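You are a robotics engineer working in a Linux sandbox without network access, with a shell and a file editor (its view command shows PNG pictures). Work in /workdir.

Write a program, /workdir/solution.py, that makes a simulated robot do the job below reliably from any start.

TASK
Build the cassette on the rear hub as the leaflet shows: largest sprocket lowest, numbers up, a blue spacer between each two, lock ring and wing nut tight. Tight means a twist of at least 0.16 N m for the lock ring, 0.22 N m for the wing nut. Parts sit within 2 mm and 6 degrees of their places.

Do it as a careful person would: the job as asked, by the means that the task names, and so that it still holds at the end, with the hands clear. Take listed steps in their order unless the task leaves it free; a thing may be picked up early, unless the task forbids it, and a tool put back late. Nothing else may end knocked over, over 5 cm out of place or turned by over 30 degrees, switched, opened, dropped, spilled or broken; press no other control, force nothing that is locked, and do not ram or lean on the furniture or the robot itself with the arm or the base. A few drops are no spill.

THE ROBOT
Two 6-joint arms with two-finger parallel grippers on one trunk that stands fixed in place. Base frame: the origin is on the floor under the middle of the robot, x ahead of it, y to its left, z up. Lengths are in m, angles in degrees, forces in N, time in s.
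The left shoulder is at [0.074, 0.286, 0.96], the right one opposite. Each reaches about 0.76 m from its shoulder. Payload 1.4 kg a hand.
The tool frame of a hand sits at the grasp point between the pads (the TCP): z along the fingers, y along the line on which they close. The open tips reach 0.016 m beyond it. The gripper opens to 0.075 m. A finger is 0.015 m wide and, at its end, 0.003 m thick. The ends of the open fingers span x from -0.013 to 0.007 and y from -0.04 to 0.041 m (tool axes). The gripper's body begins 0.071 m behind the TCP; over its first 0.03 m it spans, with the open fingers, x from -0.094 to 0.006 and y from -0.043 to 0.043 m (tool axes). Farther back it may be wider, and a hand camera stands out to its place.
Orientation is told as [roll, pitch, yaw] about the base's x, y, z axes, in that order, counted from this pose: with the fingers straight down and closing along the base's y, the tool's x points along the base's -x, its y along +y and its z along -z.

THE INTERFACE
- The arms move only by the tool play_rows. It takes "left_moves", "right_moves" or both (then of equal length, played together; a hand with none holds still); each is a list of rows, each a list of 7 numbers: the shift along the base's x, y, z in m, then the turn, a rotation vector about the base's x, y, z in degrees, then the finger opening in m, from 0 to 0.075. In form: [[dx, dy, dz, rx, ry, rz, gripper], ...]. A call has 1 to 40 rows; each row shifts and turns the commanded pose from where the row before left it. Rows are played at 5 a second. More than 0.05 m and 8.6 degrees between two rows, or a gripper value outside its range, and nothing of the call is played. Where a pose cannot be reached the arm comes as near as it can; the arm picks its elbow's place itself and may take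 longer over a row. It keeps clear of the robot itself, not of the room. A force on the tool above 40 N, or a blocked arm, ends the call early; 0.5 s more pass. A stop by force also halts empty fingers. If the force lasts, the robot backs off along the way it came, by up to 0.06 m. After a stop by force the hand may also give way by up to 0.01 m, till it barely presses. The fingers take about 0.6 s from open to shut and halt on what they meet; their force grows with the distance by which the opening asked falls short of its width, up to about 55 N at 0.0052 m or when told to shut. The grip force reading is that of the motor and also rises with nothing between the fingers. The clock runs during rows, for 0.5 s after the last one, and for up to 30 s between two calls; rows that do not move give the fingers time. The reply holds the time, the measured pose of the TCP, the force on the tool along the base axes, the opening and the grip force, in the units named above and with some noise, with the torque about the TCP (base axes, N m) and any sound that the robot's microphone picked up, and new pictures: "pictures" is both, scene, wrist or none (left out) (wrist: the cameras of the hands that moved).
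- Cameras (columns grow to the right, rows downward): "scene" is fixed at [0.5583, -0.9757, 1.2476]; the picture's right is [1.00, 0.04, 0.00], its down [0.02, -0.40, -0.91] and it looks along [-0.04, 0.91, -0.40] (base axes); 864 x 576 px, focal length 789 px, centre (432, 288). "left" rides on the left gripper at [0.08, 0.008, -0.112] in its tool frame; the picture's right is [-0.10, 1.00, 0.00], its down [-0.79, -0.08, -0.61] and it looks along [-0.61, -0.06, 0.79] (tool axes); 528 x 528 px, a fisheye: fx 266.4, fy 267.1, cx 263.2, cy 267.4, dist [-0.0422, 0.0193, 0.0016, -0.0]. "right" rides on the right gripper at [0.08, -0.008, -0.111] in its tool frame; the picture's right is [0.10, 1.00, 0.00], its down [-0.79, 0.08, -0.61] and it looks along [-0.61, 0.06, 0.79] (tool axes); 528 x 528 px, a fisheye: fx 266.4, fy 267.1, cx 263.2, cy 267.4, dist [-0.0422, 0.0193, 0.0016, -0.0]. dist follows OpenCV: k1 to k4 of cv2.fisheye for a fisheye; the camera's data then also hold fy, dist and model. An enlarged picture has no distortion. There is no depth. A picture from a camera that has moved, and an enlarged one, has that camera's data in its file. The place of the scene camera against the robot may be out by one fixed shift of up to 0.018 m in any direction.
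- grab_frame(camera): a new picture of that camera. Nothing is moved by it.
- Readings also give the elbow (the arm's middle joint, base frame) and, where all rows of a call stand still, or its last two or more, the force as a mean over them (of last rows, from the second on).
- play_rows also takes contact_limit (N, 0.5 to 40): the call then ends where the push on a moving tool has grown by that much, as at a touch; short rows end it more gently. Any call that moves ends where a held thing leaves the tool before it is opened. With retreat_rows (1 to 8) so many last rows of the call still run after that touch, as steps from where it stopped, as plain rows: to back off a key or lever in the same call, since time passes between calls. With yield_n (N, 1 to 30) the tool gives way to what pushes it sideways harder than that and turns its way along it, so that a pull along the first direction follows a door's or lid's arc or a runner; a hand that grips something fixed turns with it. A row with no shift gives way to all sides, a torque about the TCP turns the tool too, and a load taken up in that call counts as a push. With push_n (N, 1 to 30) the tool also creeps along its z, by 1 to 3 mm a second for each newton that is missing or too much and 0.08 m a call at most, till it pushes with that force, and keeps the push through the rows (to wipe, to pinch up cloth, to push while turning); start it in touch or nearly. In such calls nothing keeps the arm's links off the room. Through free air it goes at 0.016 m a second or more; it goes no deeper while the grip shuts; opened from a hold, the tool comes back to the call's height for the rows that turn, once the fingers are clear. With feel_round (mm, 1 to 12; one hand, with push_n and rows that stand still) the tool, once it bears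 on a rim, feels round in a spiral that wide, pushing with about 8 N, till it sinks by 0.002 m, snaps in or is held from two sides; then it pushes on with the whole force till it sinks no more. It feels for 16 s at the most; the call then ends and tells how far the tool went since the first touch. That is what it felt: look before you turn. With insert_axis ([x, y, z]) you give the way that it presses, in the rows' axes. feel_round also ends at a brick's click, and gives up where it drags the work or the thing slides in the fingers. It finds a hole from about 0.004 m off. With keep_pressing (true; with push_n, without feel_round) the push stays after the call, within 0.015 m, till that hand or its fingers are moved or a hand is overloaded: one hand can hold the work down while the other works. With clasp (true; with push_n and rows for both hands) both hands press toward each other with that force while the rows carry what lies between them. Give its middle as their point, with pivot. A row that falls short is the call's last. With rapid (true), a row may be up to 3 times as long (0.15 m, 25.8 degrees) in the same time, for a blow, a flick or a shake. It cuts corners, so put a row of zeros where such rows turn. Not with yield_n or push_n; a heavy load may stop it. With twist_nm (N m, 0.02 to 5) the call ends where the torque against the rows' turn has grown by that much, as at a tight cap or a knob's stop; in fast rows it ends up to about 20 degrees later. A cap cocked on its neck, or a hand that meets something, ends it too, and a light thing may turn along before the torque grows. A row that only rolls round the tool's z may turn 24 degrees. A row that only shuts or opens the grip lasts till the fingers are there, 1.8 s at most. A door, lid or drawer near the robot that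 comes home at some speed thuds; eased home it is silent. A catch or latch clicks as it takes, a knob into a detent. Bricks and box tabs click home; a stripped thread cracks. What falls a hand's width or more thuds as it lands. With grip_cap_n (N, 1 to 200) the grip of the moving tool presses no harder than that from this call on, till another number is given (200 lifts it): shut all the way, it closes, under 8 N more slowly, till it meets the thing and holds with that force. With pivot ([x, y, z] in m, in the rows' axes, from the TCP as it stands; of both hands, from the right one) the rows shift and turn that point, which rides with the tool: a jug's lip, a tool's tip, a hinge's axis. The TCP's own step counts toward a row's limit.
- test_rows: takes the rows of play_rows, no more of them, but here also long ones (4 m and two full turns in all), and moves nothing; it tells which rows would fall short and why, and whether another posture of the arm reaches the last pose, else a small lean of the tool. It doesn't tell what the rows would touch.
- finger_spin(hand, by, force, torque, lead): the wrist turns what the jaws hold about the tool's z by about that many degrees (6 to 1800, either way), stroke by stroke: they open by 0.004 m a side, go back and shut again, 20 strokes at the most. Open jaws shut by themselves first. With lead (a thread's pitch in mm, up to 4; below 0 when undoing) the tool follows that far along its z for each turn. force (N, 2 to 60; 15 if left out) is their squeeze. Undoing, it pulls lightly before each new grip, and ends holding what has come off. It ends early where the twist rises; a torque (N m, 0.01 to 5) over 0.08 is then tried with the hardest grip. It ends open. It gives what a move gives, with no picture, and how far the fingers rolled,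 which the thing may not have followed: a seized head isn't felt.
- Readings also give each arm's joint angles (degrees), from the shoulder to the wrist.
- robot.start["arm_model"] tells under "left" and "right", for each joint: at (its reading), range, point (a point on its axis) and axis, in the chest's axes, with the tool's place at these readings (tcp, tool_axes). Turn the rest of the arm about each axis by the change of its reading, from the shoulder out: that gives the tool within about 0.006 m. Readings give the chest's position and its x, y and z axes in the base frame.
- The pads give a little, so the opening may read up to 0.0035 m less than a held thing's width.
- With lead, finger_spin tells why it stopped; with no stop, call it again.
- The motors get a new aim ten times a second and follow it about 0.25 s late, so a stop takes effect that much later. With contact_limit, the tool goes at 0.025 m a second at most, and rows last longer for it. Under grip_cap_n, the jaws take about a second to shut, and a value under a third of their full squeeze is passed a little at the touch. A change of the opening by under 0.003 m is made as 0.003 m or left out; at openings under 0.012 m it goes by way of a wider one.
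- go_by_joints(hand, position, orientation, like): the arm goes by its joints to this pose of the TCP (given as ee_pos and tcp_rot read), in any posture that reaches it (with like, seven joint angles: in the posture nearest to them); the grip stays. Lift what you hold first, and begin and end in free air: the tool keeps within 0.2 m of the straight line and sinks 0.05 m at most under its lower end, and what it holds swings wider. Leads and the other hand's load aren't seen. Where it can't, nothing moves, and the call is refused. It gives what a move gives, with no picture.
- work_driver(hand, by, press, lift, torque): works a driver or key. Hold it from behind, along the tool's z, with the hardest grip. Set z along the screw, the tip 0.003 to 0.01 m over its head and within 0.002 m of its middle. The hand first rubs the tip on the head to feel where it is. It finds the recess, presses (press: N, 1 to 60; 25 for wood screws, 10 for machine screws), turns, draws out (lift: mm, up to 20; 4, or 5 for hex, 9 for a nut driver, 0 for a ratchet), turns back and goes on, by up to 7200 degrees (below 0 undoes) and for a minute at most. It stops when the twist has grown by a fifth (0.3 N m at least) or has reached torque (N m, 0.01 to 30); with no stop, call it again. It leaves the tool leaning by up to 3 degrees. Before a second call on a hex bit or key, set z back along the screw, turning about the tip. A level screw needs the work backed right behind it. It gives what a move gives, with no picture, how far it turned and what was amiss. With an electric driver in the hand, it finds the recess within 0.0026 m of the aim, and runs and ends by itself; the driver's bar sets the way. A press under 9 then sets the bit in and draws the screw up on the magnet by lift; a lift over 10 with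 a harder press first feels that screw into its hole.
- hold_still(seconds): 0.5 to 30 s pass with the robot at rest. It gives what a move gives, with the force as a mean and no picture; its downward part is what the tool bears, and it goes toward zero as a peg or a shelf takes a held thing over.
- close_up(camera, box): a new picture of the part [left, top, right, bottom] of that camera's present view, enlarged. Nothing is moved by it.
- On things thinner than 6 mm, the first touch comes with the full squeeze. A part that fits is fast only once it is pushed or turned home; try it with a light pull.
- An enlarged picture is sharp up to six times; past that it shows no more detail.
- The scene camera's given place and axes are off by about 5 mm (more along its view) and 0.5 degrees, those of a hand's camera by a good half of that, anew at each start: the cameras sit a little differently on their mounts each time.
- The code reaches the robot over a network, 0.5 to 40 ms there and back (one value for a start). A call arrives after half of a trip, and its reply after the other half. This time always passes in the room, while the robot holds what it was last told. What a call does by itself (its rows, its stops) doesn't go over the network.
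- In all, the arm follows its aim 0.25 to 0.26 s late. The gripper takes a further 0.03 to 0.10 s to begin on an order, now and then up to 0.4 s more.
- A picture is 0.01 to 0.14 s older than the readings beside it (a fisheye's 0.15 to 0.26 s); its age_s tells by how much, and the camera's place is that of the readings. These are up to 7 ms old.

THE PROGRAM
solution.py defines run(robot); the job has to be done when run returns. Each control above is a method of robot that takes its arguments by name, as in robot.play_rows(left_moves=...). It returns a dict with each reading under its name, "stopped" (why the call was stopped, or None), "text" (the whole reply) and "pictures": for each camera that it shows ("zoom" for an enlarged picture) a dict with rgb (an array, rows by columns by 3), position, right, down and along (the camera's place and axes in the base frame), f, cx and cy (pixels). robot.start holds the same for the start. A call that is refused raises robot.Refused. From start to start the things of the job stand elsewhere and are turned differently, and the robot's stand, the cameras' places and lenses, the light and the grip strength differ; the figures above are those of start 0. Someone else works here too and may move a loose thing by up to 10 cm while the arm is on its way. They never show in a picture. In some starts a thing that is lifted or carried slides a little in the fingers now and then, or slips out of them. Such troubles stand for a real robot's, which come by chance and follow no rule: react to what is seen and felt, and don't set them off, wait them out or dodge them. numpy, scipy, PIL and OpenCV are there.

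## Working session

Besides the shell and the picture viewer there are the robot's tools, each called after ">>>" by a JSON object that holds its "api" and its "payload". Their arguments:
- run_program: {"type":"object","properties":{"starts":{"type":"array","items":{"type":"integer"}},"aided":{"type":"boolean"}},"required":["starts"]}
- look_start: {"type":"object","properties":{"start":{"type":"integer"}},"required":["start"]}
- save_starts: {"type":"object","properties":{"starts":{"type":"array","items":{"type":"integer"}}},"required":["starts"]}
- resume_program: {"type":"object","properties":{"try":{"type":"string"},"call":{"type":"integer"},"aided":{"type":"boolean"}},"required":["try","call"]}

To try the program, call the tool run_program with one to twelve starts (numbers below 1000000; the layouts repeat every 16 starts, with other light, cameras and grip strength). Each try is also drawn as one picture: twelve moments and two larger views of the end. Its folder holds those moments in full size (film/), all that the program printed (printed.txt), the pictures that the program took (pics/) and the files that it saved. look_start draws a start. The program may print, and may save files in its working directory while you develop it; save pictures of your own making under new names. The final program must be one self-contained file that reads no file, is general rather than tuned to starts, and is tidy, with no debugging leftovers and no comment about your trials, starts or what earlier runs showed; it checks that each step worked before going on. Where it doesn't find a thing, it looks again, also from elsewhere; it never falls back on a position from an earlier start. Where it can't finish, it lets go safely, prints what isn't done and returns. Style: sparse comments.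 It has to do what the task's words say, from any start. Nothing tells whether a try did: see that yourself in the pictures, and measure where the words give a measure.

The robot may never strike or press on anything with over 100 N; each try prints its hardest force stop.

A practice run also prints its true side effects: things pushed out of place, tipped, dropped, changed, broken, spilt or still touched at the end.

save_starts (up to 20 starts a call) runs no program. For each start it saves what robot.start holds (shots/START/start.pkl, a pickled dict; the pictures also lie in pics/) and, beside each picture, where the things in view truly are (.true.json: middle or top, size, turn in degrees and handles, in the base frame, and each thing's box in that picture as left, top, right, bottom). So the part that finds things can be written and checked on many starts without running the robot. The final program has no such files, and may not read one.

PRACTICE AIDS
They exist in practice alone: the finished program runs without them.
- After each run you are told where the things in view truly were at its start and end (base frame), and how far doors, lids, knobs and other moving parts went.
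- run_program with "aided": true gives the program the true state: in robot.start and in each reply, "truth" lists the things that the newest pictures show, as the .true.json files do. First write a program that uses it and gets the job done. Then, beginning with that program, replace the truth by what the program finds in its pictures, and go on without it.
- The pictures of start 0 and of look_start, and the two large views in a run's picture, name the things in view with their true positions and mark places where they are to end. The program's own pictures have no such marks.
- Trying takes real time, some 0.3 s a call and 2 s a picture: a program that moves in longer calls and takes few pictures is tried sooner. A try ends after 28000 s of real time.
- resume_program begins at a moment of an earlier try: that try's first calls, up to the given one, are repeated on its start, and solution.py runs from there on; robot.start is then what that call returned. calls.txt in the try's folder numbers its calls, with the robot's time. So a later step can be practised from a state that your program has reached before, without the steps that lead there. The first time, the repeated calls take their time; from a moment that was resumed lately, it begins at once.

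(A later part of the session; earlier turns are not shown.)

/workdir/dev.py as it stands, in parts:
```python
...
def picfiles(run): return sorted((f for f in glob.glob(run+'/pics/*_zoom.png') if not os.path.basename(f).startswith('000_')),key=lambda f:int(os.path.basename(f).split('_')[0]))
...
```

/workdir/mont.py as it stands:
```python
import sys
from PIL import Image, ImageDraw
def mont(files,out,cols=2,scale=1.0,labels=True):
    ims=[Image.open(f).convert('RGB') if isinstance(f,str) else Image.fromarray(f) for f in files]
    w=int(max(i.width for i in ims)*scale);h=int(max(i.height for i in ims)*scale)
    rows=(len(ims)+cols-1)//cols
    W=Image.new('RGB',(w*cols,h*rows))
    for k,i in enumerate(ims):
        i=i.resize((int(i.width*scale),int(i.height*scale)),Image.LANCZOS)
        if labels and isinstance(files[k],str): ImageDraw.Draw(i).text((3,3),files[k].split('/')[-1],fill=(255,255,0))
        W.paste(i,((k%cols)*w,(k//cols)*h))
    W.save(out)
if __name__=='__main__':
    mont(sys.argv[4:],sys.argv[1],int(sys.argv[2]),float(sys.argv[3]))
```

View /tmp/m.png

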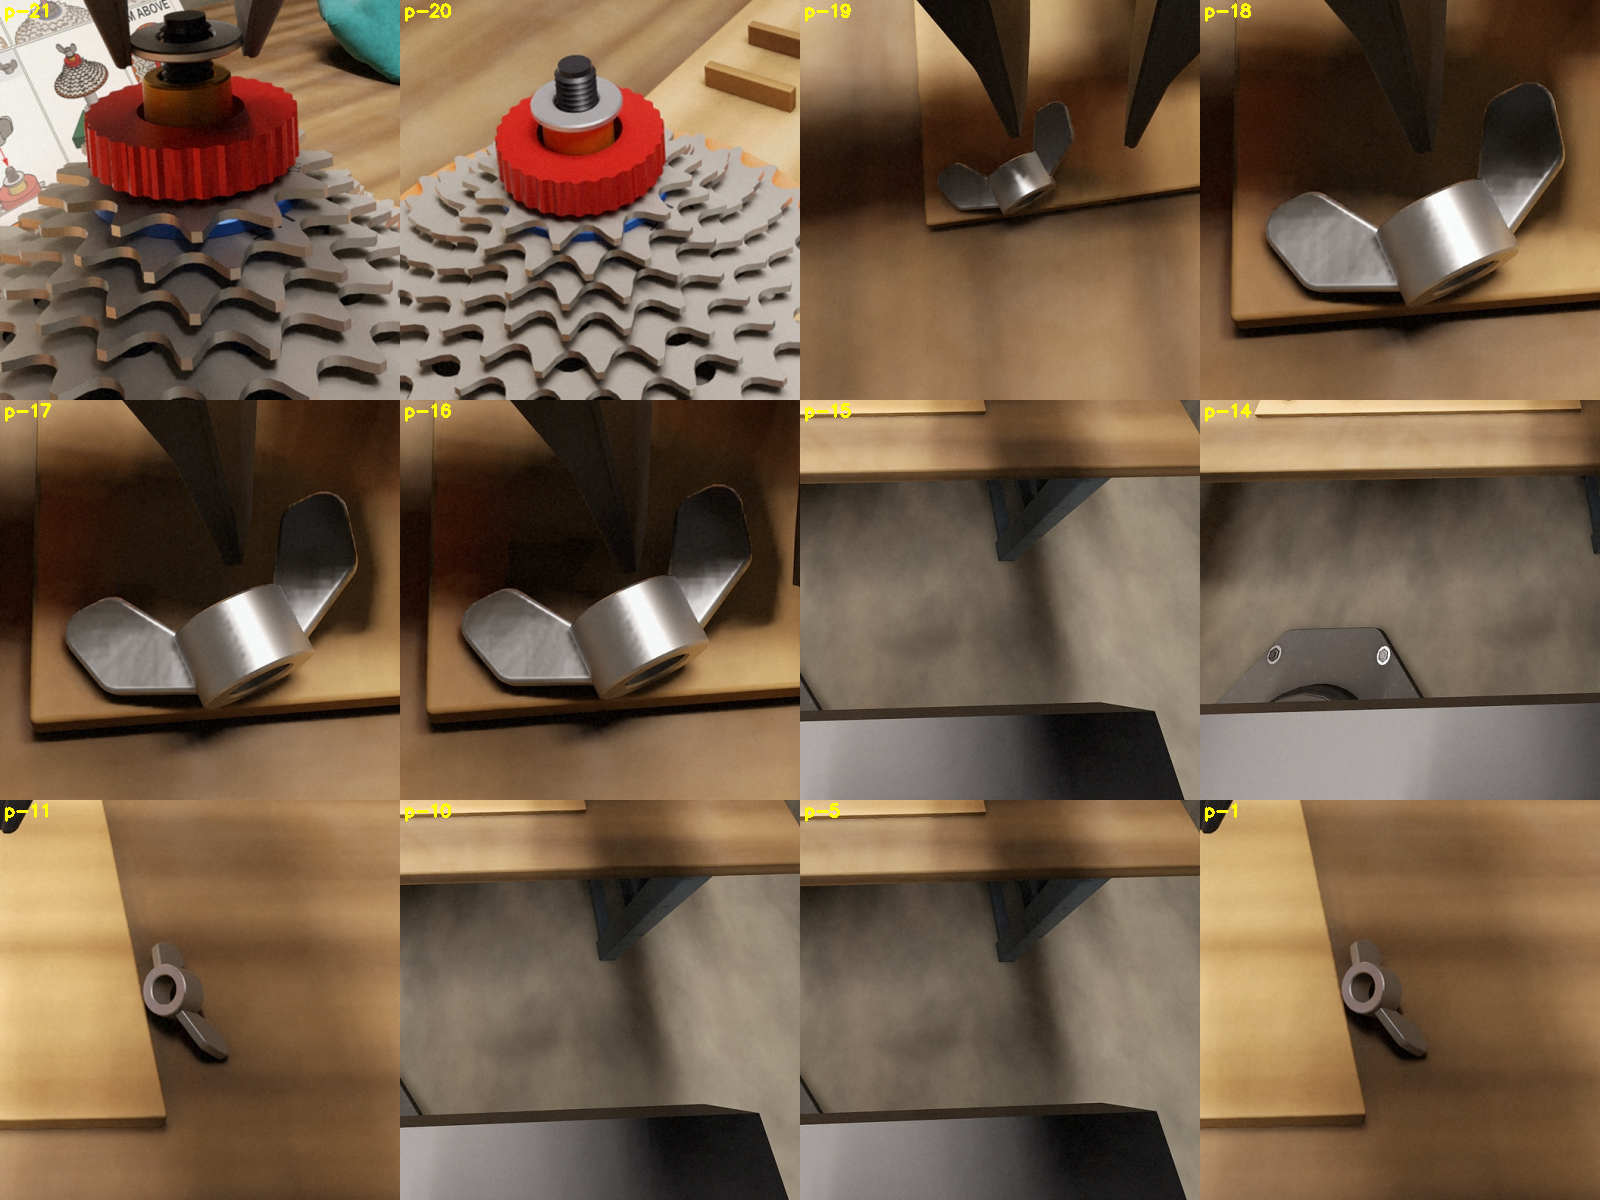

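```bash
cd /workdir && cat src/g_hold.py src/h_job.py
```

```text
# ---------------------------------------------------------------- ways to hold a part

TIP_WIDTH, PAD = 11.8 * MM, np.array([0.5, 0, 11.5]) * MM


class Hold:
    """tool: the tool's pose in the part's frame. width: of what lies between the pads.

    under: how far the fingers reach below the part.
    """

    def __init__(self, tool, width, force=25, clear=7 * MM, under=None):
        self.tool, self.width, self.force, self.opening = tool, width, force, min(OPEN, width + 2 * clear)
        self.under, self.by_faces = under or -(tool @ CORNER)[2], under is not None


def leaning(turn, lean, at, depth):
    """A tool pose with a level closing line, whose pads pass through a point and reach so deep under it."""
    slope = max(sin(lean) / cos(lean), 1e-3)
    back = depth * slope
    front = min(depth / slope, TIP_WIDTH / cos(lean) - back)
    R = attitude(turn, lean)
    return Pose(at - heading(turn) * (front - back) / 2 - depth * Z - R @ CORNER, R)


def is_wide(part):
    return part.radius > OPEN / 2


def is_winged(part):
    return part.period == 180


def cross_hold(part, turn, lean, dip=0.0):
    """Across the part, from above; dip is how far the fingertips may reach below it."""
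    width, R = 2 * part.radius, attitude(turn, lean)
    if part.name == "sleeve":
        return Hold(Pose(19 * MM * Z - R @ PAD, R), width)
    if is_winged(part):
        height, width = (18.5 * MM, 2 * part.shape.radius) if turn % 180 else (9 * MM, width)
        return Hold(Pose(height * Z - R @ PAD, R), width, 200)
    if part.name == "lock ring":
        return Hold(leaning(turn, lean, 6 * MM * Z, 3.5 * MM), width - 1.5 * MM)
    return Hold(leaning(turn, lean, MM * Z, MM + dip), width * (cos(10) if isinstance(part, Sprocket) else 1))


def bore_hold(part, side, lean, dip):
    """With the right-hand finger in the bore and the other one at the rim."""
    inner, outer = (16.2 * MM, part.radius * cos(10)) if isinstance(part, Sprocket) else (17.6 * MM, part.radius)
    return Hold(leaning(side - 90, lean, heading(side) * (inner + outer) / 2 + MM * Z, MM + dip), outer - inner, 25, 5 * MM)


def face_hold(part, turn):
    """By the two faces, from the side."""
    depth = min(0.022, part.radius - 0.025)
    at = Z * part.height / 2 - heading(turn) * (part.radius - depth + CORNER[2])
    return Hold(Pose(at, attitude(turn, 90, 90)), part.height, 200, 5.5 * MM, 12 * MM)


def laid_low(part, pose, hold):
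    """The hold for a sleeve that lies on its side: both fingertips down at the bench."""
    tool, axis = pose @ hold.tool, pose.R[:, 2]
    tool = tool.turned(axis * wrap(atan(-tool.R[2, 1], np.cross(axis, tool.R[:, 1])[2]), 180), pose.p)
    gap = (tool @ (np.array(TIP) * MM))[:, 2].min() - (pose @ part.hull)[:, 2].min() - 2.5 * MM
    return Hold(pose.inv @ tool @ Pose(Z * gap / max(-tool.R[2, 2], 0.5)), hold.width, hold.force, 9 * MM)


def wing_hold(side, down, lean):
    """Across the two long edges of one wing; down is the side of the wings that faces the bench."""
    along = np.array([side * sin(33), 0, cos(33)])
    x, z = -sin(lean) * along - cos(lean) * down, sin(lean) * down - cos(lean) * along
    R, beyond = np.c_[x, np.cross(z, x), z], (6 * MM - TIP_WIDTH / 2 * cos(lean)) / sin(lean)
    return Hold(Pose(np.array([side * 14.5, 0, 10.3]) * MM - R @ (CORNER - beyond * Z), R), 12.6 * MM, 40)


def end_hold(part, side, down, lean):
    """Across the two ends of a nut's body."""
    z = rot(Z * (lean - 90)) @ down
    R = np.c_[np.cross(side * Z, z), side * Z, z]
    return Hold(Pose(part.height / 2 * Z - R @ (14.5 * MM * Z), R), part.height + MM, 25, 8 * MM)


def is_lying(part, pose):
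    return isinstance(part, Tall) and pose.tilt > 60


def holds_for_shifting(part, pose, lean, dip):
    """Also those in which the part cannot go on the hub."""
    holds = holds_from_above(part, pose, lean, dip)
    if is_lying(part, pose) and part.period:
        return holds + [end_hold(part, side, -np.sign(pose.R[2, 1]) * Y, 90 + way * (lean - 64))
                        for side in (1, -1) for way in (1, -1)]
    return holds + (holds_from_above(part, pose, -lean, dip) if isinstance(part, Tall) else [])


def holds_from_above(part, pose, lean, dip):
    if is_lying(part, pose) and part.period:
        raised = [side for side in (1, -1) if side * pose.R[2, 0] > -0.12 and lean > 70]
        return [wing_hold(side, -np.sign(pose.R[2, 1]) * Y, lean) for side in raised]
    if is_lying(part, pose):
        return [laid_low(part, pose, cross_hold(part, turn, lean)) for turn in (90, 270)]
    if not isinstance(part, Sprocket):
        turns = (90, 270) if is_winged(part) else range(0, 360, 10)
        return [bore_hold(part, turn, lean, dip) if is_wide(part) else cross_hold(part, turn, lean, dip) for turn in turns]
    sides = [side for side in range(0, 360, 20) if not part.railed or abs(abs(wrap(side, 180)) - 43) > 10]
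    if is_wide(part):
        return [bore_hold(part, side, lean, dip) for side in sides if side % SPLINE == 0]
    return [cross_hold(part, side - 90, lean, dip) for side in sides]


def strain(arm, pose):
    q, spare = arm.reach(pose)
    return max(0, 18 - spare) * 2 + 0.15 * abs(q[4]) + 0.04 * abs(q[5]) if spare > 5 else np.inf


def easiest(arm, room, choices, dislike=lambda poses, opening: 0):
    """Of (poses, opening, label), the clear one that strains the arm least: (strain, label)."""
    rated = [(max(strain(arm, pose) for pose in choice[0]), choice) for choice in choices]
    rated = [(cost + dislike(*choice[:2]), choice) for cost, choice in rated if cost < np.inf]
    for cost, (poses, opening, label) in sorted(rated, key=lambda r: r[0]):
        if all(room.fits(arm, pose, opening)[1] > 2 * MM for pose in poses):
            return cost, label
    return np.inf, None


# ---------------------------------------------------------------- fetching a part

ABOVE = 0.045


class Carrier(Bench):
    """The arms disagree by millimetres, so each keeps its own pose of the hub: its site."""

    def __init__(self, robot):
        super().__init__(robot)
        self.arm = self.part = self.hold = self.held = self.source = self.last_seen = None
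        self.yaw, self.slant, self.clearings, self.tried = 0.0, 0.0, [], []

    @property
    def site(self):
        return self.sites.get(self.arm.name, self.hub)

    def floor(self, radius):
        """The height of the topmost fitted part that reaches beyond a radius."""
        return max((p.seat + p.height for p in self.built if p.radius > radius), default=-1.0)

    def at_hub(self, pose):
        return norm(pose.p[:2] - self.hub.p[:2]) < 0.03

    def dip(self):
        """How far the fingertips are to reach below the part."""
        part = self.part
        dip = 0.0 if part.height > 5 * MM else 4.5 * MM if is_wide(part) else 1.8 * MM if -8 * MM < part.seat < 0 else 3 * MM
        room = part.pose.p[2] - self.hub.p[2] - self.floor(part.radius) - 2.5 * MM
        return np.clip(room, 0, dip) if self.at_hub(part.pose) else dip

    def dislike(self, arm, shunned, poses, opening):
        """Counts against a grasp how near the hand comes to what it shuns, and each one like it that has failed."""
        tool = poses[0]
        cost = 3 * np.clip(16 - shunned.gap(np.pad(tool @ hand_points(opening), ((0, 0), (0, 1)))) / MM, 0, 20)
        for other, before in self.tried:
            cost += 25 * (abs(tool.R[:, 1] @ before.R[:, 1]) > cos(35) and norm((tool @ PAD - before @ PAD)[:2]) < 0.02)
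            cost += 40 * (arm is other and norm(step(tool, before)[3:]) < 11)
        return cost

    def best_grasp(self, pose, onward, holds=holds_from_above):
        """The easiest way to take the part at a pose and go on with it: (arm, pose, hold, how), or None."""
        part, dip, best = self.part, self.dip(), (np.inf, None)
        leans = range(64, 93, 4) if pose.tilt > 60 else range(28 if is_wide(part) or is_winged(part) else 16, 77, 4)
        shunned = Room(0, [] if self.at_hub(pose) else self.hub_posts() * [1, 1, 1, 0, 1], [])
        for lean, arm in itertools.product(leans, self.arms.values()):
            if lean < best[0]:
                room = self.room(arm, part, alone=True)
                if not self.at_hub(pose):
                    room.table = (pose @ part.hull)[:, 2].min() - dip - 3 * MM
                grasps = [([way @ hold.tool, (way @ hold.tool).shifted(ABOVE * Z)], hold.opening, (way, hold))
                          for way in part.either_way_up(pose) for hold in holds(part, way, lean, dip)]
                cost, grasp = easiest(arm, room, grasps, functools.partial(self.dislike, arm, shunned))
                if grasp:
                    more, how = onward(arm, *grasp)
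                    best = min(best, (lean + max(cost, more), (arm, *grasp, how)), key=lambda b: b[0])
        return best[1]

    def onto_hub(self, arm, _, hold):
        """The strain of holding the part over the hub, and its turn and slant there."""
        part = self.part
        turns = np.arange(0, 360, SPLINE if isinstance(part, Sprocket) else 10)
        for slant in (0,) if part.mouth or hold.by_faces else range(0, 25, 6):
            tool = Pose(R=rot(-slant * hold.tool.R[:, 1])) @ hold.tool
            choices = [([self.hub @ flat(z * Z, yaw) @ tool for z in (ABOVE, part.mouth + 6 * MM)], hold.opening, yaw)
                       for yaw in turns]
            cost, yaw = easiest(arm, Room(self.table, [], []), choices)
            if cost < np.inf:
                return cost + slant + (25 if slant and not is_wide(part) else 0), (yaw, slant)
        return np.inf, None

    def plan(self):
        """Chooses arm and hold for bringing the part to the hub; tells whether there are any."""
        grasp = self.best_grasp(self.part.pose, self.onto_hub)
        if grasp:
            self.arm, self.part.pose, self.hold, (self.yaw, self.slant) = grasp
        return grasp is not None

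    def free_places(self):
        """Where parts have stood, and a few clear places between the arms."""
        posts, places = self.room(self.arms["left"], alone=True).posts, [at[:2] for at in self.clearings]
        for y, x in itertools.product((0, 0.03, -0.03, 0.06, -0.06, 0.09, 0.12), np.arange(0.26, 0.45, 0.03)):
            if (cdist([(x, y)], posts[:, :2]) - posts[:, 2]).min() > 0.035 and all(norm(at - (x, y)) > 0.05 for at in places):
                places.append(np.array([x, y]))
        return places[:5]

    def move_within_reach(self):
        """Puts the part down again, turned or elsewhere, so that an arm can bring it to the hub; tells if it could."""
        part = self.part
        if self.best_grasp(part.pose, lambda *_: (0, None), holds_for_shifting) is None:
            return False
        middle = (part.pose @ part.middle)[:2]
        places = self.free_places() + [middle] if part.disturbed else [middle] + self.free_places()
        for place, turn in itertools.product(places, (0, 50, -50, 100, -100, 150, -150)):
            move = flat(np.r_[place, 0], turn) @ Pose(np.r_[-middle, 0])

            def onward(arm, pose, hold):
                tool = move @ pose @ hold.tool
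                return easiest(arm, self.room(arm, part, alone=True), [([tool, tool.shifted(ABOVE * Z)], hold.opening, 0)])

            grasp = (self.best_grasp(move @ part.pose, self.onto_hub)
                     and self.best_grasp(part.pose, onward, holds_for_shifting))
            if grasp:
                self.arm, part.pose, self.hold, _ = grasp
                self.pick()
                self.put_down(move @ self.source)
                return True
        return False

    def find_again(self):
        """Finds the part from above the place where it was seen."""
        arm, part = self.arm, self.part
        view, fits = arm.close_up(part.pose @ part.hull, 0.035), []
        guesses = part.turned(part.pose, 35 if is_lying(part, part.pose) else 15)
        for radius, tilt in ((0.016, 3), (0.035, 10)):
            if not any(part.stands_out(view, fit.pose) for fit in fits):
                fit = part.find([view], guesses, radius, tilt, [arm.blind()])
                fits += [fit] if fit.score > GOOD and part.has_colour(view, fit.pose) else []
        if fits:
            found = max(fits, key=lambda fit: fit.score).pose
            twins = [p for p in self.to_do if p.name == part.name and p.pose is not None]
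            min(twins, key=lambda p: norm(p.pose.p - found.p)).pose = part.pose
            part.pose = part.nearest(found, part.pose)
            return
        if not part.disturbed:  # its board may have been moved
            for other in self.to_do:
                other.pose = other.pose if other is part else None
        self.lose_sight()
        raise Failed(f"the {part.name} is not where it was")

    def lose_sight(self):
        part = self.part
        self.last_seen, part.pose, part.disturbed = part.pose.p, None, True

    def look_closely(self):
        """Finds the part between the fingers; gives the tool's pose for taking it."""
        arm, part = self.arm, self.part
        fit = part.refit(arm.close_up(part.pose @ part.hull, 8 * MM), [arm.blind()])
        log('close', '%.2f' % fit.score, brief(part.pose.inv @ fit.pose))
        if fit.score < (0.4 if part.colour else GOOD):
            raise Failed(f"the {part.name} has moved")
        part.pose = fit.pose
        return self.grasp()

    def grasp(self):
        part = self.part
        if is_lying(part, part.pose) and not part.period:
            self.hold = laid_low(part, part.pose, self.hold)
        elif is_lying(part, part.pose) and (self.hold.tool @ PAD)[0] * part.pose.R[2, 0] < -2.5 * MM:
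            raise Failed(f"that side of the {part.name} rests on the bench")
        return part.pose @ self.hold.tool

    def close_in(self):
        """Brings the open fingers down round the part, as deep as the hold asks or what it lies on allows."""
        arm, part, hover = self.arm, self.part, self.dip() + 4 * MM
        play = (self.hold.opening - self.hold.width) / 2
        arm.glide(self.grasp().shifted((hover + 0.01) * Z))
        tool = self.look_closely()
        for attempt in range(4):
            for _ in range(3):
                arm.settle(tool.shifted(hover * Z), min(1.3 * MM, play / 3), 2 * MM)
                tool = self.look_closely()
                if norm((tool.p - arm.pose.p)[:2]) < 1.8 * MM and abs((tool.inv @ arm.pose.p)[1]) < 0.4 * play:
                    break
            free = arm.sink(arm.pose.p[2] - tool.p[2])
            log('  sank', free, step(tool, arm.pose) * [1e3, 1e3, 1e3, 1, 1, 1])
            if not free and arm.pose.p[2] - tool.p[2] > hover:
                break
            fit = part.refit(arm.close_up(part.pose @ part.hull, 8 * MM), [arm.blind()])
            miss = (fit.pose @ self.hold.tool).inv @ arm.pose @ PAD - PAD
            log('  down', '%.2f' % fit.score, miss * 1000)
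            beside = fit.score > 0.4 and abs(miss[1]) < play - 0.4 * MM
            if beside and (max(abs(miss[0]), -miss[2]) < (2.7 + attempt) * MM or attempt == 2):
                part.pose = fit.pose
                return
            arm.glide(tool.shifted((hover + 4 * MM) * Z))
            tool = self.look_closely()
        raise Failed(f"something keeps the fingers from the {part.name}")

    def approach(self, tool):
        """Goes to a place above a pose, with the way down to it clear of the other arm."""
        self.make_room(self.arm, [tool])
        self.go(self.arm, tool.shifted(ABOVE * Z))

    def pick(self):
        arm, part = self.arm, self.part
        arm.grip(self.hold.opening)
        self.tried.append((arm, part.pose @ self.hold.tool))
        self.approach(part.pose @ self.hold.tool)
        self.tried.pop()
        self.find_again()
        on_stand = part.height < 5 * MM and not part.disturbed
        if on_stand and part.pose.tilt < 6:
            part.pose = arm.learn_tilt(part.pose, 0.04 / part.radius)
        self.tried.append((arm, self.grasp()))
        self.close_in()
        if isinstance(part, Tall):
            arm.grip(0, 6)
        arm.grip(0, self.hold.force)
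        self.source, self.held = part.pose, arm.pose.inv @ part.pose
        log('  w %.1f of %.1f' % (arm.width * 1000, self.hold.width * 1000))
        if abs(arm.width + 1.5 * MM - self.hold.width) > 3.5 * MM:
            raise Failed(f"the fingers missed the {part.name}")
        if on_stand:
            self.stands.append(np.array([*part.pose.p[:2], part.radius, 0, part.pose.p[2]]))
        elif not part.disturbed:
            self.clearings.append(part.pose @ part.middle)
        self.lose_sight()
        arm.load = self.held @ part.hull
        arm.glide((self.source @ self.hold.tool).shifted(ABOVE * Z), 0.3)
        self.see_held(arm.close_up(arm.pose @ arm.load, 8 * MM), [])

    def put_down(self, pose):
        """Sets the held part down at a pose."""
        arm, part, tool = self.arm, self.part, pose @ self.held.inv
        self.approach(tool)
        arm.settle(tool.shifted(9 * MM * Z), 1.0 * MM, 2 * MM)
        arm.sink(arm.pose.p[2] - tool.p[2] + 9 * MM)
        part.pose, self.tried = arm.pose @ self.held, []
        arm.release(self.hold.opening)
        arm.glide(tool.shifted(ABOVE * Z))

    def see_held(self, view, others):
        """Finds how the part sits in the fingers."""
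        arm, part = self.arm, self.part
        guess, slack, others = arm.pose @ self.held, (4, 4, 2 if part.period else 0.01), [arm.blind(), *others]
        fit = locate([view], part.shape, [guess], 4 * MM, slack, others)
        if fit.score < 0.6:
            swung = [guess.turned(a * arm.pose.R[:, 1], arm.pose @ PAD) for a in range(-15, 16, 3)]
            fit = max(fit, locate([view], part.shape, swung, 6 * MM, slack, others, tries=8), key=lambda fit: fit.score)
        log('  held', '%.2f' % fit.score, brief(guess.inv @ fit.pose), 'w %.1f' % (arm.width * 1000), 'corner', (fit.pose.inv @ arm.pose @ CORNER) * 1000)
        if fit.score < 0.4:
            raise Failed(f"the {part.name} is not in the fingers")
        self.held = arm.pose.inv @ fit.pose

    def tool_for(self, pose):
        """The tool's pose that brings the held part to a pose in the hub's frame."""
        return self.site @ pose @ self.held.inv

    def see_site(self, view, radius, pose):
        """Finds the hub with the working hand's camera, past the part at this pose."""
        arm, slack = self.arm, 2 if radius > 8 * MM else 0.5
        fit = locate([view], self.stack(), [self.site], radius, [slack] * 3, [arm.blind(), (self.part.shape, pose)], tries=5)
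        log('  site', '%.2f' % fit.score, brief(self.site.inv @ fit.pose))
        if fit.score < 0.3:
            raise Failed("the hub is not where it was")
        self.sites[arm.name] = arm.learn_tilt(fit.pose, 0.6) if slack > 1 and fit.score > 0.6 else fit.pose

    def sight(self, radius=5 * MM):
        """The held part's pose in the hub's frame."""
        arm = self.arm
        arm.rest()
        view = arm.close_up(np.vstack([arm.pose @ arm.load, self.site @ HEAD]), radius)
        self.see_held(view, [(self.stack(), self.site)])
        self.see_site(view, radius, arm.pose @ self.held)
        log('    at', brief(self.site.inv @ arm.pose @ self.held), arm.force)
        return self.site.inv @ arm.pose @ self.held

    def at(self, height):
        pose = flat(height * Z, self.yaw)
        return pose @ Pose(R=rot(-self.slant * self.hold.tool.R[:, 1])) if self.slant else pose

    def bring(self):
        self.approach(self.tool_for(self.at(0)))
        self.sight(0.012 if self.arm.name in self.sites else 0.03)
```

```bash
cd /workdir && cat > /tmp/f.py <<'E'
from dev import *
import glob
ims=[]
for d in sorted(glob.glob('/workdir/runs/054_start*')):
    run=d.split('/')[-1]
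    try: F=picfiles(run)
    except Exception: F=picfiles(d)
    if not F: F=picfiles(d)
    im=(255*(np.array(Image.open(F[-1]).convert('RGB'))/255.)**.8).astype(np.uint8)
    im=cv2.resize(im[::-1,::-1].copy(),(420,420),interpolation=cv2.INTER_AREA); cv2.putText(im,run[-3:],(4,16),0,.55,(255,255,0),2); ims.append(im)
mont(ims,'/tmp/m.png',4,1)
E
timeout 100 python3 - < /tmp/f.py
```

```text
(no output)
```

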